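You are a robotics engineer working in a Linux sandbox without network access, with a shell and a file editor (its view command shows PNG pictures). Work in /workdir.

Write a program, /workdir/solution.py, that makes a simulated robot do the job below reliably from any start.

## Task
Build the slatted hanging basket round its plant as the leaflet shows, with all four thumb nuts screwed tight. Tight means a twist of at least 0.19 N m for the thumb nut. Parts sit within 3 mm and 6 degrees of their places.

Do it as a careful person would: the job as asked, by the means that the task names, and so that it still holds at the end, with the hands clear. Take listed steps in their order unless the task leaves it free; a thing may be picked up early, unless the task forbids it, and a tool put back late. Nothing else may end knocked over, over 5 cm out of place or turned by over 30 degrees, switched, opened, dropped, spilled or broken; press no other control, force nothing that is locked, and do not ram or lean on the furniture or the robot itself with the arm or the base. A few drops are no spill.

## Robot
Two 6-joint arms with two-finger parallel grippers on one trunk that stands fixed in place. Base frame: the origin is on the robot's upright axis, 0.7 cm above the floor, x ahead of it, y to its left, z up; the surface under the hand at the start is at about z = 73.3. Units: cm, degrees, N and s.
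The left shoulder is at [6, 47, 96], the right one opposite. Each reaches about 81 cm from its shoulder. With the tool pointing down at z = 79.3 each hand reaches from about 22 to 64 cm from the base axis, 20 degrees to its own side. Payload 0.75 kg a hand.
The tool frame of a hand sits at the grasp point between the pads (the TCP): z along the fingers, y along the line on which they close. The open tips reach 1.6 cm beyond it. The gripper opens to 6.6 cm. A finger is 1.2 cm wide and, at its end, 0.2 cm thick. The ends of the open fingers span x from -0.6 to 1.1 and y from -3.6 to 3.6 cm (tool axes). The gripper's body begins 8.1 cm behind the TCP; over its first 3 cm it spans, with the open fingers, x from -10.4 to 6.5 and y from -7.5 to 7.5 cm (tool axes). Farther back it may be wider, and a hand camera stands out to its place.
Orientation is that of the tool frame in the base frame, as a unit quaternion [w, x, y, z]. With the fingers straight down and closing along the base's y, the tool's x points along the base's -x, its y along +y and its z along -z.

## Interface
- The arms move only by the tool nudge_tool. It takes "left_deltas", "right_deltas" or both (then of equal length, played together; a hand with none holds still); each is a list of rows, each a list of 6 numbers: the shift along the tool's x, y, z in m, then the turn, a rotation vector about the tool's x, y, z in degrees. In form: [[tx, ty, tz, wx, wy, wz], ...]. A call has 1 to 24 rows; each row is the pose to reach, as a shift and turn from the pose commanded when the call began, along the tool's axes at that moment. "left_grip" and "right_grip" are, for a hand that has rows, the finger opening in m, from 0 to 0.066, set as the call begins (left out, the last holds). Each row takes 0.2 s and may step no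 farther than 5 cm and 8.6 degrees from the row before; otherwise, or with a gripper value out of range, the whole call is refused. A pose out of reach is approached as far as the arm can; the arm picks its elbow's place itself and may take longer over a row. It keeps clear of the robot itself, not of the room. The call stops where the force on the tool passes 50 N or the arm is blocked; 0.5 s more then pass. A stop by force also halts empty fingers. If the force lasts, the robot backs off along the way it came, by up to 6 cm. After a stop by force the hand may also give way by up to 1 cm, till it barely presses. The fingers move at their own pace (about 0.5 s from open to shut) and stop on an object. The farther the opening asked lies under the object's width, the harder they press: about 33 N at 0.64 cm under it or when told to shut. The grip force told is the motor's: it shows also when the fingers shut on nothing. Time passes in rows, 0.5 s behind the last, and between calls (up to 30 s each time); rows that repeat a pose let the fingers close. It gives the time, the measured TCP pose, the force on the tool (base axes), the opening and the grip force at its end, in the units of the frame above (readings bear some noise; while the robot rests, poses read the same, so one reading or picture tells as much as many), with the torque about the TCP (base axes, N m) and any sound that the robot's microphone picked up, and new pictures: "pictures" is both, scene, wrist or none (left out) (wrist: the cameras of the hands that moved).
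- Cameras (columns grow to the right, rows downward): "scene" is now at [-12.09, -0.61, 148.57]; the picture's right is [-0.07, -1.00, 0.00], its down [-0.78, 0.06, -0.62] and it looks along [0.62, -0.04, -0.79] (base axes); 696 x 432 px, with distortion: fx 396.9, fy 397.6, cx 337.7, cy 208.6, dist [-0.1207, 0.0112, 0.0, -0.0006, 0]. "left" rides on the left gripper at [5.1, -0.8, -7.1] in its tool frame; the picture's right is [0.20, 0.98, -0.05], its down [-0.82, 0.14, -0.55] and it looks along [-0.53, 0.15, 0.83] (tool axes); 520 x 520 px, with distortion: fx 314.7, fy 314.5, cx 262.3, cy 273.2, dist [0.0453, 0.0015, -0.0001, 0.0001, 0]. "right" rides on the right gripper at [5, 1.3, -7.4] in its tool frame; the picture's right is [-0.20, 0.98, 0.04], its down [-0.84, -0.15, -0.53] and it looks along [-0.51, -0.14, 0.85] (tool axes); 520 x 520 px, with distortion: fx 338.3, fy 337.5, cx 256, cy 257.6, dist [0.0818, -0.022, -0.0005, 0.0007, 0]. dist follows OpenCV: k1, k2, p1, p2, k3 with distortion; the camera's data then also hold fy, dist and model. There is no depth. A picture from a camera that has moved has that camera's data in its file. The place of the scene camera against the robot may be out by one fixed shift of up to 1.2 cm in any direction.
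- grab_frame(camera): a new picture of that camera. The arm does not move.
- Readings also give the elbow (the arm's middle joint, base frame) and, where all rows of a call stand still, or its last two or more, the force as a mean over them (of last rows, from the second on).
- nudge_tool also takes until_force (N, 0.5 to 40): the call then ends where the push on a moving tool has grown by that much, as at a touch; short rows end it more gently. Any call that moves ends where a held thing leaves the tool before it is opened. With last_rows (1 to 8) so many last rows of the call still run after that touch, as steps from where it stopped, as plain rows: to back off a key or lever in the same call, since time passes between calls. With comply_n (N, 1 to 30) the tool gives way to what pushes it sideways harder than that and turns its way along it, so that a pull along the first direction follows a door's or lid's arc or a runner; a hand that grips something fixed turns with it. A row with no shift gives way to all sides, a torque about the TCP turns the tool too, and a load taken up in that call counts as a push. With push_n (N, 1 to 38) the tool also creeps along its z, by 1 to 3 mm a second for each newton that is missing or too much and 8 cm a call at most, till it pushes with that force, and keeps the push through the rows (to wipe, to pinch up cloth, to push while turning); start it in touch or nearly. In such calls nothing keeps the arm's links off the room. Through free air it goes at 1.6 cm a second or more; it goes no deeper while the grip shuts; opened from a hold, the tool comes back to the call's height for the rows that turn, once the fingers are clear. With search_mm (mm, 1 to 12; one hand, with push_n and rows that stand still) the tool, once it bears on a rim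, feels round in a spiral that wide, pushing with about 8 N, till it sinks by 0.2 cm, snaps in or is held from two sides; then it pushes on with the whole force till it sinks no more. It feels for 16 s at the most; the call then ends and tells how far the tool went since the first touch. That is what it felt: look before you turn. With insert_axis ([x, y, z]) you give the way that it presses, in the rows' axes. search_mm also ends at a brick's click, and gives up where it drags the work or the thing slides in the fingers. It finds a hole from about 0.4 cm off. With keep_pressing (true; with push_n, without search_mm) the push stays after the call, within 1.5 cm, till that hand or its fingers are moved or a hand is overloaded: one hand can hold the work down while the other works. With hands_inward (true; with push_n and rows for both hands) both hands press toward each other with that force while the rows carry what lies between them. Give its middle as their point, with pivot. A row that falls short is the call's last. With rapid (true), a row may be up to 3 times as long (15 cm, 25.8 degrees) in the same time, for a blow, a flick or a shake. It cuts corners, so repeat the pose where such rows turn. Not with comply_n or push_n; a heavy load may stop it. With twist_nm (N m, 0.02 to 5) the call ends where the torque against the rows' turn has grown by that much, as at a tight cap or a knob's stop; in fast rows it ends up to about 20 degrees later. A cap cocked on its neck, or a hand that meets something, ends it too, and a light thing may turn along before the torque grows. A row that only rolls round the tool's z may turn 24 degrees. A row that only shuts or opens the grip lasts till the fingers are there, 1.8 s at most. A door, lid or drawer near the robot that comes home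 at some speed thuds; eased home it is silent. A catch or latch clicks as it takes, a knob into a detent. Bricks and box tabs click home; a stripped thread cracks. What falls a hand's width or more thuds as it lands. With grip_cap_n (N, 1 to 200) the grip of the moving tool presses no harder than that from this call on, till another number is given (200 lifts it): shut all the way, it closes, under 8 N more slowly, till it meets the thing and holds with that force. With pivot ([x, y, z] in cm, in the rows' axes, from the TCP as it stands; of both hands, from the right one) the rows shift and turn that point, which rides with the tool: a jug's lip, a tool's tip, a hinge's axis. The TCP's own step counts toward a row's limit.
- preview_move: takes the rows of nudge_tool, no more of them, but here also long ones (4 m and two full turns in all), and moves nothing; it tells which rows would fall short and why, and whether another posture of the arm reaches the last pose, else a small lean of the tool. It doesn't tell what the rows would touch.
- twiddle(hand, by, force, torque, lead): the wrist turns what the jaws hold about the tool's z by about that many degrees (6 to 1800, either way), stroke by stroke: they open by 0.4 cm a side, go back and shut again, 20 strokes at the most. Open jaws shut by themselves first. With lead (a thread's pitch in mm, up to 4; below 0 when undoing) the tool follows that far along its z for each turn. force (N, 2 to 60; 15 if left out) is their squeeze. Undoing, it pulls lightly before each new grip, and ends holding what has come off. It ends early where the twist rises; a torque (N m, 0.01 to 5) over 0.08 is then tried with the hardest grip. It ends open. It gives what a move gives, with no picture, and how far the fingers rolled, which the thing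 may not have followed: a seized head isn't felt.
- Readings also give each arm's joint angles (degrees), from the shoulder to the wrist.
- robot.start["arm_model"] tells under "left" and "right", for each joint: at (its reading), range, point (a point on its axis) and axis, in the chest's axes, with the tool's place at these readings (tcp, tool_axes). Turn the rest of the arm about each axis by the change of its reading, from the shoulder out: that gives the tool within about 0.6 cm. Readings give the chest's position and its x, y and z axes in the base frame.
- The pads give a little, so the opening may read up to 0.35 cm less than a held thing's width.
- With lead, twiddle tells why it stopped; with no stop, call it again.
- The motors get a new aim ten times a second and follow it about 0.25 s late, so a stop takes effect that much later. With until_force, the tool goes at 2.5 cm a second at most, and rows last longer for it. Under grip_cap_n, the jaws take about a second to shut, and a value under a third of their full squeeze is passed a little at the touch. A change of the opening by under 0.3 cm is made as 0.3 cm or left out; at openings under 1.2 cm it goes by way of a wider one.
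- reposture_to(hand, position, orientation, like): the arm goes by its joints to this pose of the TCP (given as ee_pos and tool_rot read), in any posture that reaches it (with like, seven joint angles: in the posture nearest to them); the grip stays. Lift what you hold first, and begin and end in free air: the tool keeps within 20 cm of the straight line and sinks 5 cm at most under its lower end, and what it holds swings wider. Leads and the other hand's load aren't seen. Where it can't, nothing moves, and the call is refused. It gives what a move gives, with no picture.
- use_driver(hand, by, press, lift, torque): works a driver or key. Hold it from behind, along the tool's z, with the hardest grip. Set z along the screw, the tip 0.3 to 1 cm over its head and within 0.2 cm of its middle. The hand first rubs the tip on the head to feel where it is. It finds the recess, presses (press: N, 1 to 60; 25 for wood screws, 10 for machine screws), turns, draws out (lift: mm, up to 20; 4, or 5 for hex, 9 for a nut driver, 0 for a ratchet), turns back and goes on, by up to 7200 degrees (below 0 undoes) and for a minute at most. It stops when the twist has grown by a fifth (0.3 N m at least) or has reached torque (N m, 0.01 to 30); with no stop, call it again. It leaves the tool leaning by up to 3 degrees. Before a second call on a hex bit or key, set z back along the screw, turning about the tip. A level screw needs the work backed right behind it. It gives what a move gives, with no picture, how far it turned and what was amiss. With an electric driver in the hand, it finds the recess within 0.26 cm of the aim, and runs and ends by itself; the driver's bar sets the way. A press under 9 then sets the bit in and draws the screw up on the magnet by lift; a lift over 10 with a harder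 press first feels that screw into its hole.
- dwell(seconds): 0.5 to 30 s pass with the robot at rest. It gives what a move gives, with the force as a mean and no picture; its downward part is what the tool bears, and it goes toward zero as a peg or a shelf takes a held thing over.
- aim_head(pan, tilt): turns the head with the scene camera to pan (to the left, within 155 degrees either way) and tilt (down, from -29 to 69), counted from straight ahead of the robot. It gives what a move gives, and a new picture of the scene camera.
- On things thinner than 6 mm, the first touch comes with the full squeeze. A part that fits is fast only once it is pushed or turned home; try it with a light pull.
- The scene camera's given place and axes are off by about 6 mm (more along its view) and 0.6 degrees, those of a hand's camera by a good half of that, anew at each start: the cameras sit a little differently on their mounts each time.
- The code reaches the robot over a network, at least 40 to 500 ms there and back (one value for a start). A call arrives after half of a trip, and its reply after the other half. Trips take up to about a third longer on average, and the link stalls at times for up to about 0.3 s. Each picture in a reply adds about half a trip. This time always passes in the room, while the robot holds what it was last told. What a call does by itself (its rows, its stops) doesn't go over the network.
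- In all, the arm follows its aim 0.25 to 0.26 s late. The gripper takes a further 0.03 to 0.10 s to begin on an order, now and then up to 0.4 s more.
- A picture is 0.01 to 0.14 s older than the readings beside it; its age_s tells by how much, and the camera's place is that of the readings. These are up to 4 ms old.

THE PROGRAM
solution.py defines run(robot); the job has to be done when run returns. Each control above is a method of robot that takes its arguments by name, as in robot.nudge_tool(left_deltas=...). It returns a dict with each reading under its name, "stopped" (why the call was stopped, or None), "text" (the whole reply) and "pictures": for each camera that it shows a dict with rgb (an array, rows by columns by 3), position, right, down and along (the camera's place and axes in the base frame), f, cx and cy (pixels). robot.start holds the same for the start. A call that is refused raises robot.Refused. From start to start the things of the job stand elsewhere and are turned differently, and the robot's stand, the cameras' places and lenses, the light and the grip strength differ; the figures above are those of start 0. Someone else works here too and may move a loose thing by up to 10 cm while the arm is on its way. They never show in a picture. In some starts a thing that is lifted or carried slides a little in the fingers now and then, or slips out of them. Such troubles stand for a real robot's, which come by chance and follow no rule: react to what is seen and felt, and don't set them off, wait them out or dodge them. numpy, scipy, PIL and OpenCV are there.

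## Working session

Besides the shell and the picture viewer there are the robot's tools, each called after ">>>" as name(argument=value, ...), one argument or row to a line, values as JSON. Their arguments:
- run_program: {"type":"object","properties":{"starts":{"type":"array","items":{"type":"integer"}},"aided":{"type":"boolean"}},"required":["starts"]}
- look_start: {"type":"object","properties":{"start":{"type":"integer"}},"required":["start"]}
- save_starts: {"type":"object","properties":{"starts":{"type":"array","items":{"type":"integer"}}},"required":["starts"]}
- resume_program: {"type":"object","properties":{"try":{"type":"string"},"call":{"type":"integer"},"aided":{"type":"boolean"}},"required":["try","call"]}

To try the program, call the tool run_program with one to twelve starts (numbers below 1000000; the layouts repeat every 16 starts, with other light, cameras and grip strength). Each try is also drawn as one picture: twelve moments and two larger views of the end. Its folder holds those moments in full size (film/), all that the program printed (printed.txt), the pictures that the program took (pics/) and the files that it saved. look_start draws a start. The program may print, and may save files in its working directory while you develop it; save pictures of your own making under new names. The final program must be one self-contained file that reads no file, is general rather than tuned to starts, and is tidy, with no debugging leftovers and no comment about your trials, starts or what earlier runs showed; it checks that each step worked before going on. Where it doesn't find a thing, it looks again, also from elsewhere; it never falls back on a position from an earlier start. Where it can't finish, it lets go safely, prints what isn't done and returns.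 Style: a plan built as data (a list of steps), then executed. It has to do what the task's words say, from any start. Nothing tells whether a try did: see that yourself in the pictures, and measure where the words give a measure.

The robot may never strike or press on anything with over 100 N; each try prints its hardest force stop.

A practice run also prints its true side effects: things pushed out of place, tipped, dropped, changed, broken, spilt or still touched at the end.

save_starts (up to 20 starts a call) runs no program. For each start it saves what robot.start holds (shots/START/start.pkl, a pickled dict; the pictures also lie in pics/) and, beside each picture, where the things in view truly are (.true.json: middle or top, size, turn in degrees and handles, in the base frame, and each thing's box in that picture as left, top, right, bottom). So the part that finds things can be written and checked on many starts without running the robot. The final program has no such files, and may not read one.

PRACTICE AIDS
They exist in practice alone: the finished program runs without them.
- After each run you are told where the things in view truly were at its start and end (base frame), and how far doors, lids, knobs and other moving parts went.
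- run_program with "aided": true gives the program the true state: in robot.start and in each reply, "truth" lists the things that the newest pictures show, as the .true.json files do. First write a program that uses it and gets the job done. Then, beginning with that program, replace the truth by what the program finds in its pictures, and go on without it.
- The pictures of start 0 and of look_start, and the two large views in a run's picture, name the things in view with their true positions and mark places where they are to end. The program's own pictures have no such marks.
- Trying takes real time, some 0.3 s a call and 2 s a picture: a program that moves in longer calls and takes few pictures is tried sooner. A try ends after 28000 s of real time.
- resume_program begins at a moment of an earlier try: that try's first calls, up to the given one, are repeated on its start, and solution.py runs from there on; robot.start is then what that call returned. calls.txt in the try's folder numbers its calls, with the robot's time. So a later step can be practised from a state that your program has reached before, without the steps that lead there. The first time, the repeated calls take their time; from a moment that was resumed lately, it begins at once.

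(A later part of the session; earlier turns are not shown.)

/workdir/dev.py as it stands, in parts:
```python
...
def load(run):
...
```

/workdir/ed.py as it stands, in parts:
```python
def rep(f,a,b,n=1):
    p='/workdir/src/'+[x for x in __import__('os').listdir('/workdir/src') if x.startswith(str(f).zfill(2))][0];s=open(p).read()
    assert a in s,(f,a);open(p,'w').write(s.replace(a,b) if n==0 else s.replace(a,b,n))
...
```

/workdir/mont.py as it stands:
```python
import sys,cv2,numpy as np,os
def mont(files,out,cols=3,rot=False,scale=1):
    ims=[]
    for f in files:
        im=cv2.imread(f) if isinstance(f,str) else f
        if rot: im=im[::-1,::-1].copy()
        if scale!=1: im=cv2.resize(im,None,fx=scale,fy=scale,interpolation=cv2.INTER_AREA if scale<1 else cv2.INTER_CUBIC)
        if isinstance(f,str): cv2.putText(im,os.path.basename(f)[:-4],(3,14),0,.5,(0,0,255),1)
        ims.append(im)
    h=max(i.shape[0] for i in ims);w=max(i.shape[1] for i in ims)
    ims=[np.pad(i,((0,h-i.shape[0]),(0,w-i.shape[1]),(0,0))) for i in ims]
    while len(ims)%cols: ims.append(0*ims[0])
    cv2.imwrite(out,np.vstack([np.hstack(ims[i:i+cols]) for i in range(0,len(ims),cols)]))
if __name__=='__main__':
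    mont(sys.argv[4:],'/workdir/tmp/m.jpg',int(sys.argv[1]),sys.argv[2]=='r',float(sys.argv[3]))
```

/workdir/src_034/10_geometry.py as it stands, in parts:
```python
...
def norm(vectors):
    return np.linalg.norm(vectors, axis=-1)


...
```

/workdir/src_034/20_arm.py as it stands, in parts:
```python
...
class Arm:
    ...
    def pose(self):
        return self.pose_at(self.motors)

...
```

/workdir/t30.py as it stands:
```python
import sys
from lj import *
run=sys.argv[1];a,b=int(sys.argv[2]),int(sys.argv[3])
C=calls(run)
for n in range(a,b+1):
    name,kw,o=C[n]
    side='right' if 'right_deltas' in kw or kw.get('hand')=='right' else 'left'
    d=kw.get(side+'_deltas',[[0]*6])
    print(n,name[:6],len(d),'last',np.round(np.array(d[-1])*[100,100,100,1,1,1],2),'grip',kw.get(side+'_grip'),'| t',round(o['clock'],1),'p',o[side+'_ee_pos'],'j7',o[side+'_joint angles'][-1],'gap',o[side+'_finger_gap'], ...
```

```bash
cd /workdir && python -c "
from ed import *
rep(85,'norm(arm.pose.p - before) > 0.6','norm(arm.pose.p - before) > 0.75')"; python t30.py 034_start112 250 255 | cut -c1-220; python t30.py 034_start112 538 543 | cut -c1-220; head -12 runs/034_start112/log.txt; ls runs/034_start112/d | head -3; cat src/60_bench.py | sed -n 1,190p; grep -n "SURVEY_VIEWS" -A4 src/30_calib.py | head -12
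```

```text
250 nudge_ 3 last [ 0.55  0.17  1.5  -0.71  0.35  0.12] grip None | t 616.6 p [30.03, 18.44, 88.03] j7 73.6 gap 1.54 gf 32.6 F [-1.4, 1.1, 7.3] T [0.13, 0.17, 0.05]  []
251 nudge_ 4 last [-0.05  0.15  0.63 -0.13 -0.05 -0.39] grip None | t 618.3 p [30.12, 18.5, 87.24] j7 74.1 gap 1.54 gf 33.0 F [-0.2, 0.5, 1.7] T [0.1, 0.06, 0.03]  []
252 nudge_ 9 last [ 1.67  0.12  6.15 -0.3  -0.46  0.02] grip None | t 620.3 p [30.1, 18.56, 86.57] j7 74.9 gap 1.54 gf 33.1 F [-0.5, -0.1, -1.5] T [-0.12, -0.06, -0.07] stopped in row 3 (left hand): the force on the too 
253 nudge_ 2 last [-0.5  -0.52 -0.83  1.27 -0.81 -0.22] grip None | t 621.6 p [30.14, 18.47, 86.86] j7 74.5 gap 1.54 gf 33.3 F [-1.8, 0.6, -2.3] T [-0.11, -0.03, -0.05]  []
254 nudge_ 2 last [0. 0. 0. 0. 0. 0.] grip 0.030780493580158517 | t 623.0 p [30.17, 18.48, 86.87] j7 74.7 gap 3.06 gf 0.0 F [0.5, 0.0, -1.7] T [0.05, 0.06, 0.05]  []
255 nudge_ 3 last [-1.14 -0.43 -4.05  0.97 -0.18 -0.37] grip None | t 624.6 p [30.3, 18.13, 90.65] j7 72.0 gap 3.06 gf 0.0 F [0.1, 0.1, -3.3] T [-0.07, -0.09, -0.04]  []
538 nudge_ 3 last [ 0.52  0.04  0.73  0.03  0.08 -0.02] grip None | t 1310.7 p [29.08, 16.9, 88.44] j7 -53.8 gap 1.54 gf 32.7 F [0.5, -0.7, 2.2] T [0.08, 0.12, -0.05]  []
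539 nudge_ 3 last [ 0.09 -0.15  0.62  0.06  0.04  0.28] grip None | t 1312.2 p [29.11, 16.77, 87.89] j7 -53.8 gap 1.54 gf 33.3 F [0.3, -0.3, 2.2] T [0.08, 0.08, -0.01]  []
540 nudge_ 5 last [ 1.    0.4   2.45 -0.29  0.36 -0.53] grip None | t 1314.4 p [29.08, 16.95, 86.08] j7 -56.0 gap 1.54 gf 33.2 F [3.2, -2.0, -4.7] T [-0.06, -0.14, 0.08] stopped in row 4 (left hand): the force on the too
541 nudge_ 2 last [-0.65  0.29 -0.8  -0.92 -1.35  0.08] grip None | t 1315.7 p [29.21, 16.77, 87.01] j7 -55.5 gap 1.54 gf 33.5 F [-0.7, -0.8, -3.5] T [0.04, 0.04, -0.07]  []
542 nudge_ 2 last [0. 0. 0. 0. 0. 0.] grip 0.030780493580158517 | t 1317.2 p [29.28, 16.82, 87.1] j7 -54.8 gap 3.06 gf 0.0 F [0.5, -0.1, -2.6] T [0.01, 0.09, -0.02]  []
543 nudge_ 3 last [-2.   -0.02 -4.57 -1.37 -1.72  0.59] grip None | t 1318.8 p [29.56, 16.51, 91.86] j7 -51.9 gap 3.06 gf 0.0 F [0.5, 0.1, -3.8] T [-0.06, -0.11, 0.03]  []
[0] === STEP 0 look over the table t 0.0 real 1
[36] bench 73.15 0.93 fpbbbbbbbwwwwssnnnn
[36] === STEP 1 stand the floor within reach t 102.9 real 153
[36] SITE left [42.78  5.78 73.2 ] [34.5  12.5  73.15] 0.0
[36] MOVE left plant 0 [29.77 10.82 73.59] to [50.4  41.   73.15] 0.0 1.0 1.4
[38] look plant share 0.9 [ 0.1   0.2  -0.04] [-0.26  0.64  0.01] z 73.54
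[39] look plant share 0.78 [-0.07 -0.11  0.14] [ 0.68 -0.65 -0.  ] z 73.69
[45] at grasp [ 0.08 -0.01  0.07] [-0.1  0.9 -3. ]
[46] gap 5.13 5.22
[51] lower 0.0 [0.12 0.03 0.23] [0.8 0.3 5.6]
[52] lower -0.25 [0.25 0.   0.2 ] [0.4 0.  9.6]
[55] MOVE left brown 0 [33.56 22.45 73.21] to [48.6  57.2  73.15] 165.0 1.0 -0.27
0036_bench.jpg
0038_look.jpg
0039_look.jpg
# ---------------------------------------------------------------- the table and what is on it

KIT = {"brown": 8, "white": 4, "strap": 2, "nut": 4}
# The robot's own stand and the feet of its arms, as prisms.
STAND = [(0, 0, 20, 62, 0.1, 0, 84), (6, 47, 11, 9, 1, 0, 89), (6, -47, 11, 9, 1, 0, 89)]
FOREARM_RADIUS = 4.0
MAT = 20.0
ON_TABLE = (0.4, 0.4, 0.3, 0.4, 0.4, 2)     # spread of a part that a chart has shown
ROUND_ON_TABLE = (0.3, 0.3, 0.3, 0, 0, 0)
POT_ON_TABLE = (0.8, 0.8, 0.25, 2, 2, 0)


def fit_on_table(part, views, doubt=1.0):
    """Like fit_edges, for a part that lies on the table about where it is thought to."""
    amounts = np.array({"nut": ROUND_ON_TABLE, "plant": POT_ON_TABLE}.get(part.kind, ON_TABLE)) * doubt
    if part.kind == "nut" and part.tilt == 90:
        amounts[5] = 12 * doubt
    return fit_edges(part, views, spread_about(part.pose.inverse @ Pose(part.foot, rot_z(part.pose.yaw)), amounts))


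def recognise(part, views):
    """Like fit_on_table, for a part that is given upright but may have fallen over."""
    fits = [fit_on_table(part, views)]
    for tilt in TOPPLED.get(part.kind, ()) if fits[0][1] < 0.85 else ():
        step = 360 if tilt == 180 or part.kind in SLATS else 30 if part.kind == "nut" else 180
        for yaw in range(0, 360, step):
            fallen, share = fit_on_table(part.lying(part.foot, part.pose.yaw + yaw, tilt), views, 1.4)
            dev.margin(part, fits[0], (fallen, share))  # DEV
            if share > (0.65 if part.kind == "nut" else 0.55):
                fits.append((fallen, share))
    return best_fit(fits)


def best_fit(fits):
    """A nut on its head suits much of an upright one's outline, and an upright slat much of a fallen one's."""
    return max(fits, key=lambda fit: fit[1] + {0: 0, 180: 0.06}.get(fit[0].tilt, -0.05))


def views_onto(point, views, steep=0.5, most=8):
    """The views that show a point best."""
    good = [view for view in views if unit(point - view.pose.p)[2] < -steep and view.shows(view.project(point), 20)]
    return sorted(good, key=lambda view: norm(point - view.pose.p))[:most]


def morph(mask, operation, size):
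    return cv2.morphologyEx(mask.astype(np.uint8), operation,
                            cv2.getStructuringElement(cv2.MORPH_ELLIPSE, (size, size))) > 0


class Bench:
    """What is known of the table: its extent, the tall things that stand on it, and the parts."""

    CELL = 0.3

    def __init__(self, views, height):
        self.height, self.parts, self.floor, self.site = height, [], None, None
        self.measured = False       # whether the floor has been measured from close by where it now stands
        chart = self.chart(views, 0.0)
        paint = morph(cv2.blur(chart.like("table"), (5, 5)) > 0.55, cv2.MORPH_OPEN, 5)
        patches = ndimage.label(morph(paint, cv2.MORPH_DILATE, 9))[0]
        paint &= patches == np.bincount(patches[patches > 0]).argmax()
        hull = cv2.convexHull(cv2.findNonZero(paint.astype(np.uint8)))
        self.points, top = chart.points, cv2.fillConvexPoly(np.zeros(paint.shape, np.uint8), hull, 1) > 0
        covered = ndimage.label(morph(top & ~paint, cv2.MORPH_OPEN, 25))[0]
        at_the_back = covered[~np.pad(top, ((0, 8), (0, 0)))[8:]]
        tall = morph(np.isin(covered, at_the_back[at_the_back > 0]), cv2.MORPH_DILATE, 11)
        tall = morph(tall & ~paint, cv2.MORPH_OPEN, 11)
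        self.from_tall = ndimage.distance_transform_edt(~tall) * self.CELL if tall.any() else np.full(top.shape, 99.0)
        self.from_edge = ndimage.distance_transform_edt(top) * self.CELL
        self.open = (self.from_edge > 0.9) & (self.from_tall > 1)
        self.from_mat = self._from_mat((chart.like("strap") - 1.2 * paint + 0.1) * self.open)

    def chart(self, views, height, hiding=()):
        return Chart(views, [49, 0, self.height + height], (40, 112), self.CELL, 0.45, hiding)

    def _from_mat(self, evidence):
        """Each place's distance from the edge of the square mat, below zero on the mat."""
        around = np.stack(np.meshgrid(*[np.arange(-52, 53) * self.CELL] * 2, [0], indexing="ij"), -1)[:, :, 0]
        fits = []
        for yaw in range(0, 90, 2):
            square = np.abs(around @ rot_z(yaw)).max(-1) < MAT / 2
            score = cv2.filter2D(evidence, -1, square.astype(float))
            fits.append((score.max(), yaw, score.argmax()))
        _, yaw, index = max(fits)
        return np.abs((self.points - self.points.reshape(-1, 3)[index]) @ rot_z(yaw)).max(-1) - MAT / 2

    def look_up(self, layer, points):
        index = np.round((points[..., :2] - self.points[0, 0, :2]) / self.CELL).astype(int)
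        return layer[index[..., 0].clip(0, layer.shape[0] - 1), index[..., 1].clip(0, layer.shape[1] - 1)]

    def loose(self, *kinds):
        return [part for part in self.parts
                if not part.built and part is not self.floor and (part.kind in kinds or not kinds)]

    def built_at(self, kind, seat):
        """The part that has been put into a seat, if there is one."""
        return next((part for part in self.parts
                     if part.built and part.kind == kind and norm(part.pose.p - self.floor.at(seat.p)) < 0.5), None)

    def fit_basket(self, views, spread):
        """Like fit_edges, for the floor with its rods and the slats and straps on them."""
        floor, built = self.floor, [part for part in self.parts if part.built]
        edges = [model_edges("floor"), model_edges("rods")]
        for part in built:
            if part.kind not in ("plant", "nut"):
                seat, own = floor.pose.inverse @ part.pose, model_edges(part.kind)[::2]
                own = own[np.hypot(np.abs(own[:, 0, 0]) - ROD, own[:, 0, 1]) > 0.7] @ seat.R.T
                own[:, 0] += seat.p / floor.scale
                edges.append(own)
        return fit_edges(floor, views, spread, self.edges_in_sight(floor, np.vstack(edges), views))

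    def edges_in_sight(self, part, edges, views, without=None):
        room = Room(self, [self.floor, *(other for other in self.parts if other.built and other is not without)])
        return [edges[~room.hides(part.at(edges[:, 0]), view.pose.p)] for view in views]

    def move_basket(self, pose):
        """Note a new pose of the floor, with all that is built on it."""
        change = pose @ self.floor.pose.inverse
        for part in self.parts:
            if part.built:
                part.pose = change @ part.pose
        self.floor.pose = pose

    def find_basket(self, views):
        """See that the basket stands where it did; else look for it round its plant."""
        def fitted(pose):
            self.move_basket(pose)
            near = views_onto(pose(UP * 5), views, 0.35, 3)
            return self.fit_basket(near, (0.9, 0.9, 0.3, 0.6, 0.6, 4, 0)) if near else (replace(self.floor), 0.0)

        last = self.floor.pose
        fits = [fitted(last)]
        if fits[0][1] < 0.6:
            places = self.points[::3, ::3][norm(self.points[::3, ::3] - last.p) < 18]
            plant = find_plant(views, places + UP * self.floor.size[2], self.floor.scale)
            for turn in range(-90, 91, 10) if plant else ():
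                fits.append(fitted(Pose([*plant.pose.p[:2], last.p[2]], rot_z(last.yaw + turn))))
        floor, share = max(fits, key=lambda fit: fit[1])
        dev.log("find basket", len(fits), share, floor.pose.p - last.p, floor.pose.yaw - last.yaw)  # DEV
        moved = share > 0.45 and norm(floor.pose(CORNERS) - last(CORNERS)).max() > 0.9
        self.move_basket(floor.pose if moved else last)
        self.measured &= not moved

    def take_stock(self, views):
        """Find anew the floor, with what is built on it, and all loose parts."""
        self.parts = [part for part in self.parts if part.built]
        if self.parts:
            self.find_basket(views)
        else:
            self.measured = False
            found = self.chart(views, SIZE["floor"][2]).match("floor", 1.0, self.open)
            if not found:
                raise Setback("the basket's floor is nowhere to be seen")
            floor = found[0][1]
            self.floor = fit_edges(floor, views_onto(floor.pose.p, views), (0.5, 0.5, 0.4, 1, 1, 2, 0.04))[0]
        self.parts.append(self.floor)
        scale, allowed = self.floor.scale, self.open & ~self._under(self.floor)
        if not any(part.kind == "plant" for part in self.parts):
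            plant = find_plant(views, self.points[::3, ::3][allowed[::3, ::3]], scale)
            if plant:
                self.parts.append(fit_on_table(plant, views_onto(plant.at(UP * 4), views, 0.3))[0])
                allowed &= norm((self.points - self.parts[-1].pose.p)[..., :2]) > 3
        hiding = [part for part in self.parts if part is not self.floor]
        raised, flat = self.chart(views, 1.3, hiding), self.chart(views, 0.3, hiding)
        flat.seen &= self.from_mat > 0          # the mat is as dark as the straps
        for kind, count in KIT.items():
            count -= sum(part.kind == kind for part in self.parts)
            chart, found = flat if kind == "strap" else raised, []
            for score, part in chart.match(kind, scale, allowed, 0.3)[:count and count + 3]:
                part.pose.p[2] = self.height
                fit = fit_on_table if kind == "nut" else recognise      # how a nut lies shows only from close by
                part, share = fit(part, views_onto(part.pose.p, views, most=4))
                found += [(score + 2 * share, part)] * (share > 0.35 and score + share > 0.85)
            for _, part in sorted(found, key=lambda one: -one[0])[:count]:
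                self.parts.append(part)
                allowed &= ~self._under(part)

    def _under(self, part):
        return np.all(np.abs((self.points - part.foot) @ rot_z(part.pose.yaw))[..., :2] < part.size[:2] / 2 + 0.3, -1)


class Room:
    """The free space among some parts, the tall things on the table and the robot's stand."""

    def __init__(self, bench, parts):
        self.bench = bench
        frames = [Pose()] * len(STAND) + [part.pose for part in parts for _ in PRISMS[part.kind]]
        sizes = np.vstack(STAND + [np.array(PRISMS[part.kind]) * part.scale for part in parts])
        self.axes = np.array([frame.R for frame in frames])
        self.middles = np.array([frame([*size[:2], size[5:].mean()]) for frame, size in zip(frames, sizes)])
4:SURVEY_VIEWS = [
5-    (-12, 40, 103, 20, -8, 0), (12, 42, 104, 65, 0, 12), (35, 42, 101, 35, -12, 0), (58, 40, 104, 10, -10, 0),
6-    (55, 34, 103, -35, 0, 0), (45, 44, 101, -75, 5, 12), (28, 46, 103, -10, 5, -20), (15, 40, 102, -55, -5, -12),
7-    (40, 28, 106, 0, -10, 18), (20, 30, 101, 10, 8, -18), (5, 40, 101, 15, -18, 0), (0, 27, 104, -15, -5, 18),
8-    (-22, 36, 101, 50, 0, -15), (-38, 31, 106, -35, 0, 0), (-28, 27, 104, 0, -8, 0)]
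```

```bash
cd /workdir && cat src/50_see.py; python mont.py 2 n 1 runs/034_start112/d/*_bench.jpg runs/034_start112/pics/000_scene.png
```

```text
# ---------------------------------------------------------------- finding things

TABLE_PAINT = np.array([0.88, 1.0, 0.89])


def ramp(value, zero, one):
    return np.clip((value - zero) / (one - zero), 0, 1)


def balance_of(views, table):
    """The colour gains of a camera that give the table ahead of the robot its known paint."""
    ahead = np.stack(np.meshgrid(np.arange(30.0, 62), np.arange(-45.0, 45), [table]), -1)[:, :, 0]
    colours = np.vstack([sample(view.rgb, view.project(ahead))[view.shows(view.project(ahead))] for view in views])
    mint = colours[:, 1].astype(float) - colours[:, 0]
    return TABLE_PAINT / np.median(colours[mint >= np.percentile(mint, 90) - 12], 0)


def likeness(colour, kind):
    """How well colours, balanced against the table's paint, suit a kind of thing (0 to 1)."""
    red, green, blue = np.moveaxis(colour + 0.02, -1, 0)
    warmth, yellow = (red - blue) / red, (green - blue) / np.maximum(red - blue, 0.01)
    mint = 1 - (red + blue) / (2 * green)
    if kind in ("brown", "floor"):
        return ramp(red / green, 1.05, 1.18) * ramp(yellow, 0.74, 0.62) * ramp(yellow, -0.2, 0) * ramp(red, 0.45, 0.8)
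    if kind == "pot":
        return ramp(red / green, 1.06, 1.16) * ramp(yellow, 0.8, 0.66) * ramp(yellow, -0.2, 0) * ramp(red, 0.15, 0.25)
    if kind == "white":
        return ramp(np.minimum(red, blue), 0.98, 1.14) * ramp(mint, 0.095, 0.055)
    if kind == "strap":
        return ramp(green, 0.88, 0.7) * ramp(warmth, 0.25, 0.14) * ramp(mint, 0.11, 0.06)
    if kind == "nut":
        return ramp(warmth, 0.1, 0.25) * ramp(yellow, 0.51, 0.65) * ramp(yellow, 1.5, 1.3) * ramp(red, 0.35, 0.55)
    if kind == "flower":
        return ramp(mint, -0.35, -0.7) * ramp(blue / green, 1.1, 1.4) * ramp(red, 0.3, 0.5)
    tint = ramp(red / green, 0.99, 0.94) * ramp(mint, 0.03, 0.07) * ramp(blue / green, 0.66, 0.76)
    return tint * ramp(green, 0.45, 0.6)


class Chart:
    """Views laid over each other on a level plane, as if seen from straight above."""

    def __init__(self, views, middle, spans, cell=0.25, steep=0.5, hiding=()):
        axes = [np.arange(-span, span + cell / 2, cell) for span in spans]
        self.points = np.stack(np.meshgrid(*axes, [0.0], indexing="ij"), -1)[:, :, 0] + middle
        self.cell = cell
        layers = np.full((*self.points.shape, len(views)), 255, np.uint8)
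        for k, view in enumerate(views):
            pixels, sight = view.project(self.points), unit(self.points - view.pose.p)
            good = view.shows(pixels) & (sight[..., 2] < -steep) & (sight @ view.pose.R[:, 2] > 0.3)
            if hiding:
                good &= sample(sum(view.silhouette(part.skin()) for part in hiding), pixels) == 0
            layers[good, :, k] = np.minimum(sample(view.colour, pixels)[good] * 120, 254)
        layers.sort(-1)
        count = (layers < 255).sum(-1, keepdims=True)
        self.seen = count[..., 0, 0] > 0
        middles = np.take_along_axis(layers, np.concatenate([np.maximum(count - 1, 0), count], -1) // 2, -1)
        self.colour = (middles.mean(-1) / 120 * self.seen[..., None]).astype(np.float32)

    def like(self, kind):
        return (likeness(self.colour, kind) * self.seen).astype(np.float32)

    def match(self, kind, scale, allowed, least=0.45):
        """The parts of a kind that show in the chart, with their scores, best first."""
        length, width, height = SIZE[kind]
        axis = np.arange(-int((length * 0.72 + 2) / self.cell), int((length * 0.72 + 2) / self.cell) + 1)
        around = np.stack(np.meshgrid(axis, axis, [0], indexing="ij"), -1)[:, :, 0] * self.cell / scale
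        evidence = (self.like(kind) - 0.4) * self.seen
        best, yaws = np.zeros(self.seen.shape, np.float32), np.zeros(self.seen.shape)
        for yaw in [0] if kind == "nut" else range(0, 180, 3):
            x, y, _ = np.moveaxis(np.abs(around @ rot_z(yaw)), -1, 0)
            if kind == "nut":
                body = np.hypot(x, y) < length / 2
                beside = [np.abs(np.hypot(x, y) - length) < 0.5]
            elif kind == "floor":
                body = (x < length / 2) & (y < 6.9) & (np.abs(wrap(y, 3)) < 0.9)
                beside = [(x < 5) & (y < 6) & ~body, np.abs(np.maximum(x, y) - 8.2) < 0.5]
            else:
                body = (x < length / 2) & (y < width / 2)
                beside = [(x < length / 2) & (np.abs(y - width) < 0.7), (np.abs(x - length / 2 - 1) < 0.8) & (y < 1)]
            kernel = body / body.sum() - sum(zone / zone.sum() for zone in beside) / len(beside)
            score = cv2.filter2D(evidence, -1, kernel.astype(np.float32), borderType=cv2.BORDER_CONSTANT)
            yaws[score > best] = yaw
            best = np.maximum(best, score)
        best *= allowed
        found = []
        while best.max() > least:
            index = np.unravel_index(best.argmax(), best.shape)
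            pose = Pose(self.points[index] - UP * height * scale, rot_z(yaws[index]))
            found.append((float(best[index]), Part(kind, pose, scale)))
            best[np.all(np.abs(pose.inverse(self.points)[..., :2]) < [length / 2 + 1, width / 2 + 1], -1)] = 0
        return found


def find_plant(views, places, scale):
    """The plant at the one of these places where the most views show a pot under blossoms."""
    votes = []
    for kind, heights, blur in (("pot", (1, 2.5), 2), ("flower", (12, 14.5), 9)):
        total, count = 0, 0.5
        for view in views:
            mask = cv2.GaussianBlur(likeness(view.colour, kind), (0, 0), blur)
            for height in heights:
                points = places + UP * height * scale
                pixels = view.project(points)
                good = view.shows(pixels) & ((points - view.pose.p) @ view.pose.R[:, 2] > 3)
                total, count = total + good * sample(mask, pixels[None])[0], count + good
        votes.append(total / count)
    score = (votes[0] + 0.15) * votes[1]
    return Part("plant", Pose(places[score.argmax()]), scale) if score.max() > 0.05 else None


PROBE = np.arange(-45, 45.1, 0.5)


def probe_edges(part, view, spread, model):
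    """For each edge point in sight: the contrast peaks across it, its weight and how it moves with the pose."""
    points = part.at(model[:, 0])
    sight = view.pose.p - points
    facing = np.einsum("nkj,nj->nk", model[:, 2:] @ part.pose.R.T, sight) > 0
    pixels = view.project(points)
    along = view.project(points + 0.02 * model[:, 1] @ part.pose.R.T) - pixels + 1e-9
    sharp = np.sum(model[:, 2] * model[:, 3], 1) < 0.9
    weight = np.where(facing.all(1), 0.7 * sharp, facing.any(1)) * ramp(norm(along) * norm(sight) / view.f, 0, 0.014)
    keep = (weight > 0.1) & view.shows(pixels) & (sight @ view.pose.R[:, 2] < -2)
    if part.kind == "plant":
        keep &= np.sum(model[:, 0, :2] * unit((sight @ part.pose.R)[:, :2]), 1) > -0.3
    if part.kind == "nut":
        keep &= (norm(model[:, 0, :2]) > 1) | ((model[:, 0, 2] > 1) == (sight @ part.pose.R[:, 2] > 0))
    if keep.sum() < 12:
        return None
    pixels, along = pixels[keep], unit(along[keep])
    across = along[:, ::-1] * [1, -1]
    lines = pixels[:, None] + across[:, None] * PROBE[:, None]
    profile = sum(sample(view.colour, lines + along[:, None] * k) for k in (-1.5, 0, 1.5)) + 0.5
    slope = 2 * ndimage.gaussian_filter1d(profile, 1.8, axis=1, order=1) / ndimage.uniform_filter1d(profile, 25, axis=1)
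    contrast = norm(2 * slope - slope.mean(-1, keepdims=True))
    peaks = (contrast >= ndimage.maximum_filter1d(contrast, 5, axis=1)) * contrast ** 2 / (contrast ** 2 + 0.04 ** 2)
    moves = [np.sum((view.project(part.varied(step).at(model[keep, 0])) - pixels) * across, 1) * 100
             for step in spread / 100]
    return peaks, weight[keep], np.array(moves).T


def spread_about(centre, amounts):
    """Shifts and turns about a frame given in a part's own frame, as rows for fit_edges."""
    changes = [centre.nudged(step) @ centre.inverse for step in np.diag(amounts) if step.any()]
    return [np.r_[change.p, to_rotvec(change.R), 0] for change in changes]


def fit_edges(part, views, spread, models=None):
    """The part moved so that its edges suit the views, and the share of them that does.

    The spread tells how far it may be off: three shifts and three turns in its own axes, and the scale.
    A matrix gives such changes as its rows. models may give, for each view, the edges to look for.
    """
    models = models or [model_edges(part.kind)] * len(views)
    spread = np.diag(spread) if np.ndim(spread) == 1 else np.array(spread)
    spread = spread[spread.any(1)]
    dice = np.random.default_rng(0)
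    change, share = np.zeros(len(spread)), 0.0
    for scatter in (1.0, 0.3, 0.0):
        probes = [probe_edges(part.varied(change @ spread), view, spread, model) for view, model in zip(views, models)]
        if not any(probes):
            return part, 0.0
        peaks, weight, moves = (np.concatenate(column) for column in zip(*filter(None, probes)))
        step = np.zeros(len(spread))
        if scatter:
            few = dice.permutation(len(peaks))[:500]
            trials = dice.normal(0, scatter, (1500, len(spread)))
            for _ in range(7):
                blur = max(0.8, 0.25 * np.std(trials @ moves[few].T, 0).mean())
                near = np.minimum(ndimage.gaussian_filter1d(peaks[few], 2 * blur, axis=1) * 5 * blur, 1)
                index = np.round((trials @ moves[few].T - PROBE[0]) * 2).astype(int).clip(0, len(PROBE) - 1)
                merit = near[np.arange(len(few)), index] @ weight[few] / weight[few].sum()
                best = trials[np.argsort(0.008 * norm(change + trials) ** 2 - merit)[:60]]
                base, one, other = (dice.choice(best, 700) for _ in range(3))
                trials = np.vstack([best, base + 0.5 * (one - other)])
            step = best[0]
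        for blur in (1.5, 1.2, 1, 0.8, 0.8, 0.8):
            pull = peaks * np.exp(-0.5 * ((PROBE - (moves @ step)[:, None]) / blur) ** 2)
            mass = pull.sum(1) + 1e-9
            trust = weight * mass / 4
            step = np.linalg.solve(moves.T * trust @ moves + np.eye(len(spread)),
                                   moves.T @ (trust * (pull @ PROBE) / mass) - change)
        change, share = change + step, float(np.average(mass > 0.25, weights=weight))
    return part.varied(change @ spread), share
```

View /workdir/tmp/m.jpg

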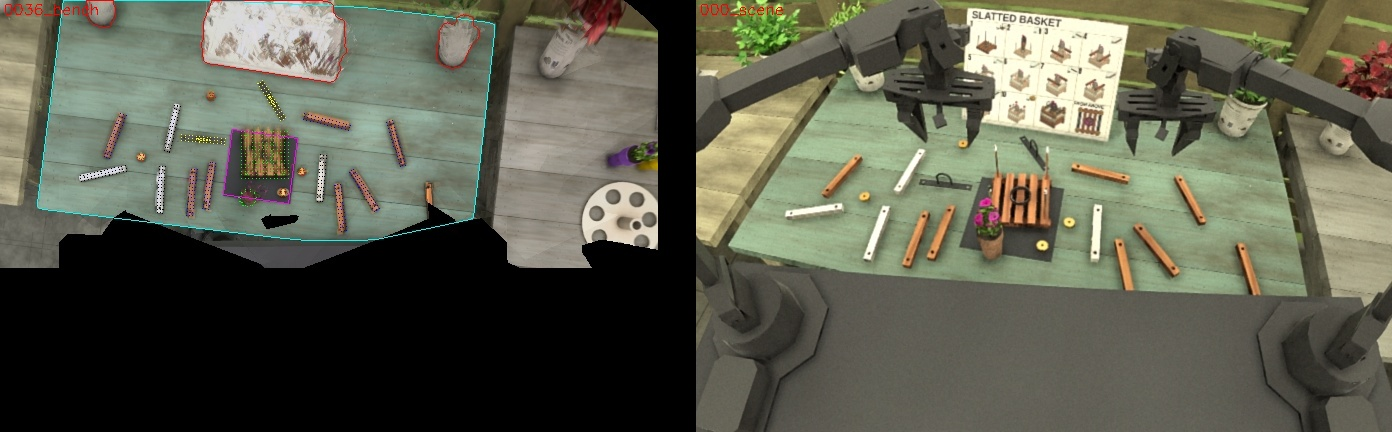

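```bash
cd /workdir && sed -n '/^class View/,$p' src/10_geometry.py; cat src/30_calib.py; python - <<'E'
import json,glob,numpy as np
P=[]
for f in glob.glob('/workdir/shots/*/*scene*.true.json')+glob.glob('/workdir/shots/*/pics/*scene*.true.json'):
    d=json.load(open(f));P.append((f,d))
print(len(P),str(P[0][1])[:600])
E
```

```text
class View:
    """A picture with its lens and the pose of the camera that took it."""

    def __init__(self, picture, arm=None):
        self.rgb = np.ascontiguousarray(picture["rgb"], np.uint8)
        self.f = float(picture["f"])
        self.matrix = np.array([[self.f, 0, picture["cx"]],
                                [0, picture.get("fy", self.f), picture["cy"]], [0, 0, 1]])
        self.dist = np.array(picture.get("dist", np.zeros(5)), float)
        axes = np.array([picture["right"], picture["down"], picture["along"]], float).T
        self.pose = Pose(picture["position"], Rotation.from_matrix(axes).as_matrix())
        self.clear = np.ones(self.rgb.shape[:2], bool)
        if arm is not None:
            self.arm, self.side, self.motors, self.gap = arm, arm.side, arm.motors.copy(), arm.gap
            self.attach(arm)

    def attach(self, arm):
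        """Take the camera's pose from the arm's calibration and blank out the fingers."""
        self.tool = arm.pose_at(self.motors)
        self.pose = self.tool @ arm.mount
        self.clear[:] = True
        for side in (-1, 1):
            self.blank(self.tool(finger_points(self.gap, side)), 13 if arm.calibrated else 61)

    def blank(self, points, margin=13):
        """Disregard what the convex body spanned by these points hides."""
        self.clear &= cv2.dilate(self.silhouette(points), np.ones((margin, margin), np.uint8)) == 0

    def in_tool_frame(self):
        twin = copy.copy(self)
        twin.pose = self.arm.mount
        return twin

    @cached_property
    def colour(self):
        """The picture, balanced against the table's paint."""
        return cv2.GaussianBlur((self.rgb * self.arm.balance).astype(np.float32), (0, 0), 0.6)

    def project(self, points):
        local = (np.asarray(points, float) - self.pose.p) @ self.pose.R
        x, y = np.moveaxis(local[..., :2] / np.maximum(local[..., 2:], 0.3), -1, 0)
        k1, k2, p1, p2, k3 = self.dist
        r2 = np.minimum(x * x + y * y, 3.0)
        radial = 1 + r2 * (k1 + r2 * (k2 + r2 * k3))
        u = x * radial + 2 * p1 * x * y + p2 * (r2 + 2 * x * x)
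        v = y * radial + 2 * p2 * x * y + p1 * (r2 + 2 * y * y)
        return np.stack([u, v], -1) * self.matrix.diagonal()[:2] + self.matrix[:2, 2]

    def local_rays(self, pixels):
        pixels = np.asarray(pixels, float)
        flat = cv2.undistortPointsIter(pixels.reshape(-1, 1, 2), self.matrix, self.dist, None, None,
                                       (cv2.TERM_CRITERIA_COUNT, 20, 0)).reshape(-1, 2)
        return unit(np.c_[flat, np.ones(len(flat))]).reshape(*pixels.shape[:-1], 3)

    def shows(self, pixels, border=2):
        """Which pixels lie inside the picture and beside the fingers."""
        rows, cols = self.clear.shape
        u, v = np.moveaxis(np.round(pixels).astype(int), -1, 0)
        inside = (u >= border) & (u < cols - border) & (v >= border) & (v < rows - border)
        return inside & self.clear[v.clip(0, rows - 1), u.clip(0, cols - 1)]

    def silhouette(self, points):
        """Mask of the convex body spanned by these points."""
        mask = np.zeros(self.rgb.shape[:2], np.uint8)
        points = points[(points - self.pose.p) @ self.pose.R[:, 2] > 0.3]
        if len(points) > 2:
            pixels = np.round(self.project(points)).clip(-20000, 20000).astype(np.int32)
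            cv2.fillConvexPoly(mask, cv2.convexHull(pixels), 1)
        return mask


def sample(image, pixels):
    """Interpolated values of an image on a two-dimensional array of pixel places."""
    return cv2.remap(image, np.asarray(pixels, np.float32), None, cv2.INTER_LINEAR,
                     borderMode=cv2.BORDER_REPLICATE)


# ---------------------------------------------------------------- calibration

# Views round each shoulder: bearing, radius, height, yaw, pitch, roll.
SURVEY_VIEWS = [
    (-12, 40, 103, 20, -8, 0), (12, 42, 104, 65, 0, 12), (35, 42, 101, 35, -12, 0), (58, 40, 104, 10, -10, 0),
    (55, 34, 103, -35, 0, 0), (45, 44, 101, -75, 5, 12), (28, 46, 103, -10, 5, -20), (15, 40, 102, -55, -5, -12),
    (40, 28, 106, 0, -10, 18), (20, 30, 101, 10, 8, -18), (5, 40, 101, 15, -18, 0), (0, 27, 104, -15, -5, 18),
    (-22, 36, 101, 50, 0, -15), (-38, 31, 106, -35, 0, 0), (-28, 27, 104, 0, -8, 0)]


def feature_tracks(views):
    """Features seen in several views: for each sighting its view, its track and its ray."""
    sift = cv2.SIFT_create(1400, contrastThreshold=0.01, enable_precise_upscale=True)
    rays, codes = [], []
    for view in views:
        grey = cv2.cvtColor(view.rgb, cv2.COLOR_RGB2GRAY)
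        spots, code = sift.detectAndCompute(grey, view.clear.astype(np.uint8))
        rays.append(view.local_rays([spot.pt for spot in spots]))
        codes.append(np.sqrt(code / code.sum(1, keepdims=True)))
    first = np.cumsum([0] + [len(r) for r in rays])
    links = []
    for i, j in itertools.combinations(range(len(views)), 2):
        alike = codes[i] @ codes[j].T
        own = np.arange(len(alike))
        match, best = alike.argmax(1), alike.max(1)
        mutual = best >= alike.max(0)[match]
        alike[own, match] = 0
        a = own[mutual & (1 - best < 0.6 * (1 - alike.max(1)))]
        if len(a) < 14:
            continue
        flat = [r[:, :2] / r[:, 2:] for r in (rays[i][a], rays[j][match[a]])]
        agree = cv2.findEssentialMat(*flat, np.eye(3), cv2.RANSAC, 0.99, 1.2 / views[i].f, 150)[1]
        if agree is not None and agree.sum() >= 12:
            a = a[agree.ravel() > 0]
            links.append(np.c_[first[i] + a, first[j] + match[a]])
    if not links:
        raise Setback("the hand cameras' pictures have nothing in common")
    links = np.vstack(links)
    graph = coo_matrix((np.ones(len(links)), links.T), shape=(first[-1], first[-1]))
    track = connected_components(graph, directed=False)[1]
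    seen_in = np.repeat(np.arange(len(views)), np.diff(first))
    sightings = np.bincount(track)
    distinct = np.bincount(np.unique(np.c_[track, seen_in], axis=0)[:, 0])
    keep = ((sightings >= 2) & (sightings == distinct))[track]
    return seen_in[keep], np.unique(track[keep], return_inverse=True)[1], np.vstack(rays)[keep]


def calibrate(arms, views):
    """Find the joints' zero errors and the hand cameras' seats. Returns the table's height."""
    seen_in, track, rays = feature_tracks(views)
    gather = coo_matrix((np.ones(len(track)), (track, np.arange(len(track))))).tocsr()
    spread = np.tile([0.5, 0.6, 0.8, 3, 3, 3, 0.3, 0.3, 0.3, 0.25, 0.25, 0.25], len(arms))

    def triangulate(errors, weights):
        errors = dict(zip(arms, errors.reshape(-1, 12)))
        poses = [arms[v.side].forward(v.motors + errors[v.side][:6]) @ arms[v.side].mount.nudged(errors[v.side][6:])
                 for v in views]
        origins = np.array([pose.p for pose in poses])[seen_in]
        along = np.einsum("nij,nj->ni", np.array([pose.R for pose in poses])[seen_in], rays)
        across = (np.eye(3) * 1.000001 - along[:, :, None] * along[:, None]) * weights[:, None, None] ** 2
        points = np.linalg.solve((gather @ across.reshape(-1, 9)).reshape(-1, 3, 3),
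                                 (gather @ np.einsum("nij,nj->ni", across, origins))[..., None])[..., 0]
        sight = points[track] - origins
        return points, (unit(sight) - along) * views[0].f, norm(sight)

    errors, trust, distance = np.zeros(len(spread)), np.ones(len(track)), np.full(len(track), 40.0)
    for blur in (30, 15, 8, 4, 2, 1, 1, 0.6, 0.6, 0.6, 0.6, 0.6):
        points, miss, distance = triangulate(errors, trust / distance)
        trust = (distance > 12) / (1 + (norm(miss) / blur / 2) ** 2) + 1e-4
        sound = (gather @ (trust > 0.6) >= 3) & (np.abs(points[:, 2] - 74) < 4) & (np.abs(points[:, 1]) < 75)
        heights = points[sound, 2]
        if len(heights) < 15:
            raise Setback("too little of the table was recognised")
        table = heights[np.exp(-((heights[:, None] - heights) / 0.2) ** 2).sum(1).argmax()]
        level = sound * (blur <= 1) * 3 / (1 + ((points[:, 2] - table) / 0.2) ** 2) + 1e-9

        def residuals(trial):
            places, off, _ = triangulate(trial, trust / distance)
            uneven = places[:, 2] - np.average(places[:, 2], weights=level ** 2)
            return np.r_[(off * trust[:, None]).ravel(), uneven * level, trial / spread]

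        now = residuals(errors)
        slope = np.array([residuals(errors + step) - now for step in np.eye(len(errors)) * 1e-3]).T * 1e3
        errors -= np.linalg.solve(slope.T @ slope, slope.T @ now)
    table = np.average(triangulate(errors, trust / distance)[0][:, 2], weights=level ** 2)
    for arm, own in zip(arms.values(), errors.reshape(-1, 12)):
        arm.offsets, arm.mount, arm.calibrated = own[:6], arm.mount.nudged(own[6:]), True
    for view in views:
        view.attach(arms[view.side])
    return float(table)


36 {'time_s': 0.0, 'things': [{'name': 'slatted basket floor', 'centre': [45.7, -27.6, 80.4], 'size': [14.4, 14.4, 13.1], 'yaw': -92.0, 'tilt': 0, 'foot_top_z': [73.9, 87.0], 'box': [337, 151, 407, 233]}, {'name': 'potted calibrachoa', 'centre': [62.1, -19.3, 81.8], 'size': [5.4, 5.4, 16.3], 'yaw': -120.0, 'tilt': 0, 'foot_top_z': [73.7, 89.9], 'box': [312, 122, 333, 175]}, {'name': 'brown slat', 'centre': [55.0, -46.7, 74.4], 'size': [14.4, 1.7, 1.5], 'yaw': -161.0, 'tilt': 0, 'foot_top_z': [73.7, 75.2], 'box': [405, 151, 445, 186]}, {'name': 'brown slat', 'centre': [56.0, -71.1, 74.4], 'size': 
```

>>> save_starts(
  starts=[5000,5001,5002,5003,5004,5005,5006,5007,5008,5009,5010,5011,5012,5013,5014,5015,5024,5040,5056,5072],
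)

```text
shots/5000: start.pkl, pics/000_scene.true.json, pics/000_right.true.json, pics/000_left.true.json
shots/5001: start.pkl, pics/000_scene.true.json, pics/000_right.true.json, pics/000_left.true.json
shots/5002: start.pkl, pics/000_scene.true.json, pics/000_right.true.json, pics/000_left.true.json
shots/5003: start.pkl, pics/000_scene.true.json, pics/000_right.true.json, pics/000_left.true.json
shots/5004: start.pkl, pics/000_scene.true.json, pics/000_right.true.json, pics/000_left.true.json
shots/5005: start.pkl, pics/000_scene.true.json, pics/000_right.true.json, pics/000_left.true.json
shots/5006: start.pkl, pics/000_scene.true.json, pics/000_right.true.json, pics/000_left.true.json
shots/5007: start.pkl, pics/000_scene.true.json, pics/000_right.true.json, pics/000_left.true.json
shots/5008: start.pkl, pics/000_scene.true.json, pics/000_right.true.json, pics/000_left.true.json
shots/5009: start.pkl, pics/000_scene.true.json, pics/000_right.true.json, pics/000_left.true.json
shots/5010: start.pkl, pics/000_scene.true.json, pics/000_right.true.json, pics/000_left.true.json
shots/5011: start.pkl, pics/000_scene.true.json, pics/000_right.true.json, pics/000_left.true.json
shots/5012: start.pkl, pics/000_scene.true.json, pics/000_right.true.json, pics/000_left.true.json
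shots/5013: start.pkl, pics/000_scene.true.json, pics/000_right.true.json, pics/000_left.true.json
shots/5014: start.pkl, pics/000_scene.true.json, pics/000_right.true.json, pics/000_left.true.json
shots/5015: start.pkl, pics/000_scene.true.json, pics/000_right.true.json, pics/000_left.true.json
shots/5024: start.pkl, pics/000_scene.true.json, pics/000_right.true.json, pics/000_left.true.json
shots/5040: start.pkl, pics/000_scene.true.json, pics/000_right.true.json, pics/000_left.true.json
shots/5056: start.pkl, pics/000_scene.true.json, pics/000_right.true.json, pics/000_left.true.json
shots/5072: start.pkl, pics/000_scene.true.json, pics/000_right.true.json, pics/000_left.true.json
```

```bash
cd /workdir && python - <<'E'
import json,glob,numpy as np
R=[]
for f in glob.glob('/workdir/shots/*/pics/*scene*.true.json'):
    n=int(f.split('/')[3]);d=json.load(open(f))['things']
    P=[t for t in d if any(k in t['name'] for k in('slat','nut','strap','calibrachoa','hang'))]
    fl=[t for t in P if 'floor' in t['name']][0]
    c=np.array([t['centre'] for t in P]);r=np.minimum(np.hypot(c[:,0]-6,c[:,1]-47),np.hypot(c[:,0]-6,c[:,1]+47))
    g=lambda i:(P[i]['name'][:7],P[i]['centre'][:2])
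    R.append((n%16,n,len(P),fl['centre'][:2],fl['yaw'],'near',g(r.argmin()),'far',g(r.argmax()),round(r.max())))
for r in sorted(R): print(*r)
E
```

```text
0 0 16 [48.2, 10.2] -89.0 near ('brown s', [32.8, -39.2]) far ('hanger ', [64.5, 8.1]) 70
0 16 16 [48.2, 10.2] -89.0 near ('brown s', [32.8, -39.2]) far ('hanger ', [64.5, 8.1]) 70
0 32 16 [48.2, 10.2] -89.0 near ('brown s', [32.8, -39.2]) far ('hanger ', [64.5, 8.1]) 70
0 48 16 [48.2, 10.2] -89.0 near ('brown s', [32.8, -39.2]) far ('hanger ', [64.5, 8.1]) 70
0 1600 16 [48.2, 10.2] -89.0 near ('brown s', [32.8, -39.2]) far ('hanger ', [64.5, 8.1]) 70
0 5008 16 [48.2, 10.2] -89.0 near ('brown s', [32.8, -39.2]) far ('hanger ', [64.5, 8.1]) 70
0 5024 16 [48.2, 10.2] -89.0 near ('brown s', [32.8, -39.2]) far ('hanger ', [64.5, 8.1]) 70
0 5040 16 [48.2, 10.2] -89.0 near ('brown s', [32.8, -39.2]) far ('hanger ', [64.5, 8.1]) 70
0 5056 16 [48.2, 10.2] -89.0 near ('brown s', [32.8, -39.2]) far ('hanger ', [64.5, 8.1]) 70
0 5072 16 [48.2, 10.2] -89.0 near ('brown s', [32.8, -39.2]) far ('hanger ', [64.5, 8.1]) 70
0 999984 16 [48.2, 10.2] -89.0 near ('brown s', [32.8, -39.2]) far ('hanger ', [64.5, 8.1]) 70
1 1 16 [44.0, -17.3] -96.0 near ('brown s', [31.3, 31.1]) far ('hanger ', [60.4, -19.4]) 61
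1 17 16 [44.0, -17.3] -96.0 near ('brown s', [31.3, 31.1]) far ('hanger ', [60.4, -19.4]) 61
1 5009 16 [44.0, -17.3] -96.0 near ('brown s', [31.3, 31.1]) far ('hanger ', [60.4, -19.3]) 61
2 2 16 [55.6, 0.6] -23.0 near ('white s', [34.3, 43.8]) far ('slatted', [55.6, 0.6]) 68
2 18 16 [55.6, 0.6] -23.0 near ('white s', [34.3, 43.8]) far ('slatted', [55.6, 0.6]) 68
2 5010 16 [55.6, 0.6] -23.0 near ('white s', [34.3, 43.8]) far ('slatted', [55.6, 0.6]) 68
3 3 16 [45.7, -27.6] -92.0 near ('brown s', [36.8, -45.1]) far ('brown s', [60.9, 6.4]) 68
3 19 16 [45.7, -27.6] -92.0 near ('brown s', [36.8, -45.1]) far ('brown s', [60.9, 6.4]) 68
3 5011 16 [45.7, -27.6] -92.0 near ('brown s', [36.8, -45.1]) far ('brown s', [60.9, 6.4]) 68
4 4 16 [39.6, -37.1] -105.0 near ('potted ', [24.3, -37.4]) far ('hanger ', [68.3, -14.9]) 70
4 20 16 [39.6, -37.1] -105.0 near ('potted ', [24.3, -37.4]) far ('hanger ', [68.3, -14.9]) 70
4 5012 16 [39.6, -37.1] -105.0 near ('potted ', [24.3, -37.4]) far ('hanger ', [68.3, -14.9]) 70
5 5 16 [40.8, -22.9] -87.0 near ('brown s', [32.4, -38.4]) far ('hanger ', [52.7, 2.7]) 64
5 21 16 [40.8, -22.9] -87.0 near ('brown s', [32.3, -38.4]) far ('hanger ', [52.7, 2.7]) 64
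5 5013 16 [40.8, -22.9] -87.0 near ('brown s', [32.3, -38.4]) far ('hanger ', [52.7, 2.7]) 64
6 6 16 [40.8, -17.4] -61.0 near ('white s', [25.1, -57.3]) far ('hanger ', [57.8, 3.8]) 67
6 22 16 [40.8, -17.4] -61.0 near ('white s', [25.1, -57.3]) far ('hanger ', [57.8, 3.8]) 67
6 5014 16 [40.8, -17.4] -61.0 near ('white s', [25.1, -57.3]) far ('hanger ', [57.8, 3.8]) 67
7 7 16 [43.5, -2.3] 172.0 near ('brown s', [28.2, -41.2]) far ('brown s', [60.1, 10.5]) 65
7 23 16 [43.5, -2.3] 172.0 near ('brown s', [28.2, -41.2]) far ('brown s', [60.1, 10.5]) 65
7 5015 16 [43.5, -2.3] 172.0 near ('brown s', [28.2, -41.2]) far ('brown s', [60.1, 10.5]) 65
8 8 16 [47.5, -15.9] -74.0 near ('brown s', [37.6, -55.3]) far ('hanger ', [64.4, -11.0]) 69
8 24 16 [47.5, -15.9] -74.0 near ('brown s', [37.6, -55.3]) far ('hanger ', [64.4, -10.9]) 69
8 5000 16 [47.5, -15.9] -74.0 near ('brown s', [37.6, -55.3]) far ('hanger ', [64.4, -11.0]) 69
9 9 16 [41.9, -12.9] -81.0 near ('brown s', [34.5, -50.9]) far ('hanger ', [64.6, -6.6]) 71
9 25 16 [41.9, -12.9] -81.0 near ('brown s', [34.5, -50.9]) far ('hanger ', [64.6, -6.6]) 71
9 5001 16 [41.9, -12.9] -81.0 near ('brown s', [34.5, -50.9]) far ('hanger ', [64.6, -6.6]) 71
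10 10 16 [35.3, -4.9] 1.0 near ('brown s', [37.4, -45.3]) far ('potted ', [62.6, -0.9]) 73
10 26 16 [35.3, -4.9] 1.0 near ('brown s', [37.4, -45.3]) far ('potted ', [62.6, -0.9]) 73
10 5002 16 [35.3, -4.9] 1.0 near ('brown s', [37.4, -45.3]) far ('potted ', [62.6, -0.9]) 73
11 11 16 [42.1, -6.8] 0.0 near ('brown s', [40.7, -43.3]) far ('hanger ', [65.1, -6.9]) 71
11 27 16 [42.1, -6.8] 0.0 near ('brown s', [40.7, -43.3]) far ('hanger ', [65.1, -6.9]) 71
11 5003 16 [42.1, -6.8] 0.0 near ('brown s', [40.7, -43.3]) far ('hanger ', [65.1, -6.9]) 71
12 12 16 [43.3, -15.1] -79.0 near ('brown s', [31.8, 37.9]) far ('white s', [53.7, -3.1]) 65
12 28 16 [43.3, -15.1] -79.0 near ('brown s', [31.8, 37.9]) far ('white s', [53.7, -3.1]) 65
12 5004 16 [43.3, -15.0] -79.0 near ('brown s', [31.8, 37.9]) far ('white s', [53.7, -3.1]) 65
13 13 16 [46.3, -17.8] 110.0 near ('brown s', [34.8, -57.8]) far ('hanger ', [60.3, 1.1]) 71
13 29 16 [46.3, -17.8] 110.0 near ('brown s', [34.8, -57.8]) far ('hanger ', [60.3, 1.1]) 71
13 5005 16 [46.3, -17.8] 110.0 near ('brown s', [34.8, -57.8]) far ('hanger ', [60.3, 1.1]) 71
14 14 16 [48.7, -37.5] -101.0 near ('hanger ', [30.3, -36.8]) far ('hanger ', [63.1, -16.4]) 65
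14 30 16 [48.8, -37.5] -101.0 near ('hanger ', [30.3, -36.8]) far ('hanger ', [63.1, -16.4]) 65
14 5006 16 [48.7, -37.5] -101.0 near ('hanger ', [30.3, -36.8]) far ('hanger ', [63.1, -16.4]) 65
15 15 16 [46.3, -29.5] -100.0 near ('brown s', [37.7, -45.0]) far ('hanger ', [59.7, -7.2]) 67
15 31 16 [46.3, -29.5] -100.0 near ('brown s', [37.7, -45.0]) far ('hanger ', [59.7, -7.2]) 67
15 5007 16 [46.3, -29.5] -100.0 near ('brown s', [37.7, -45.0]) far ('hanger ', [59.7, -7.2]) 67
```

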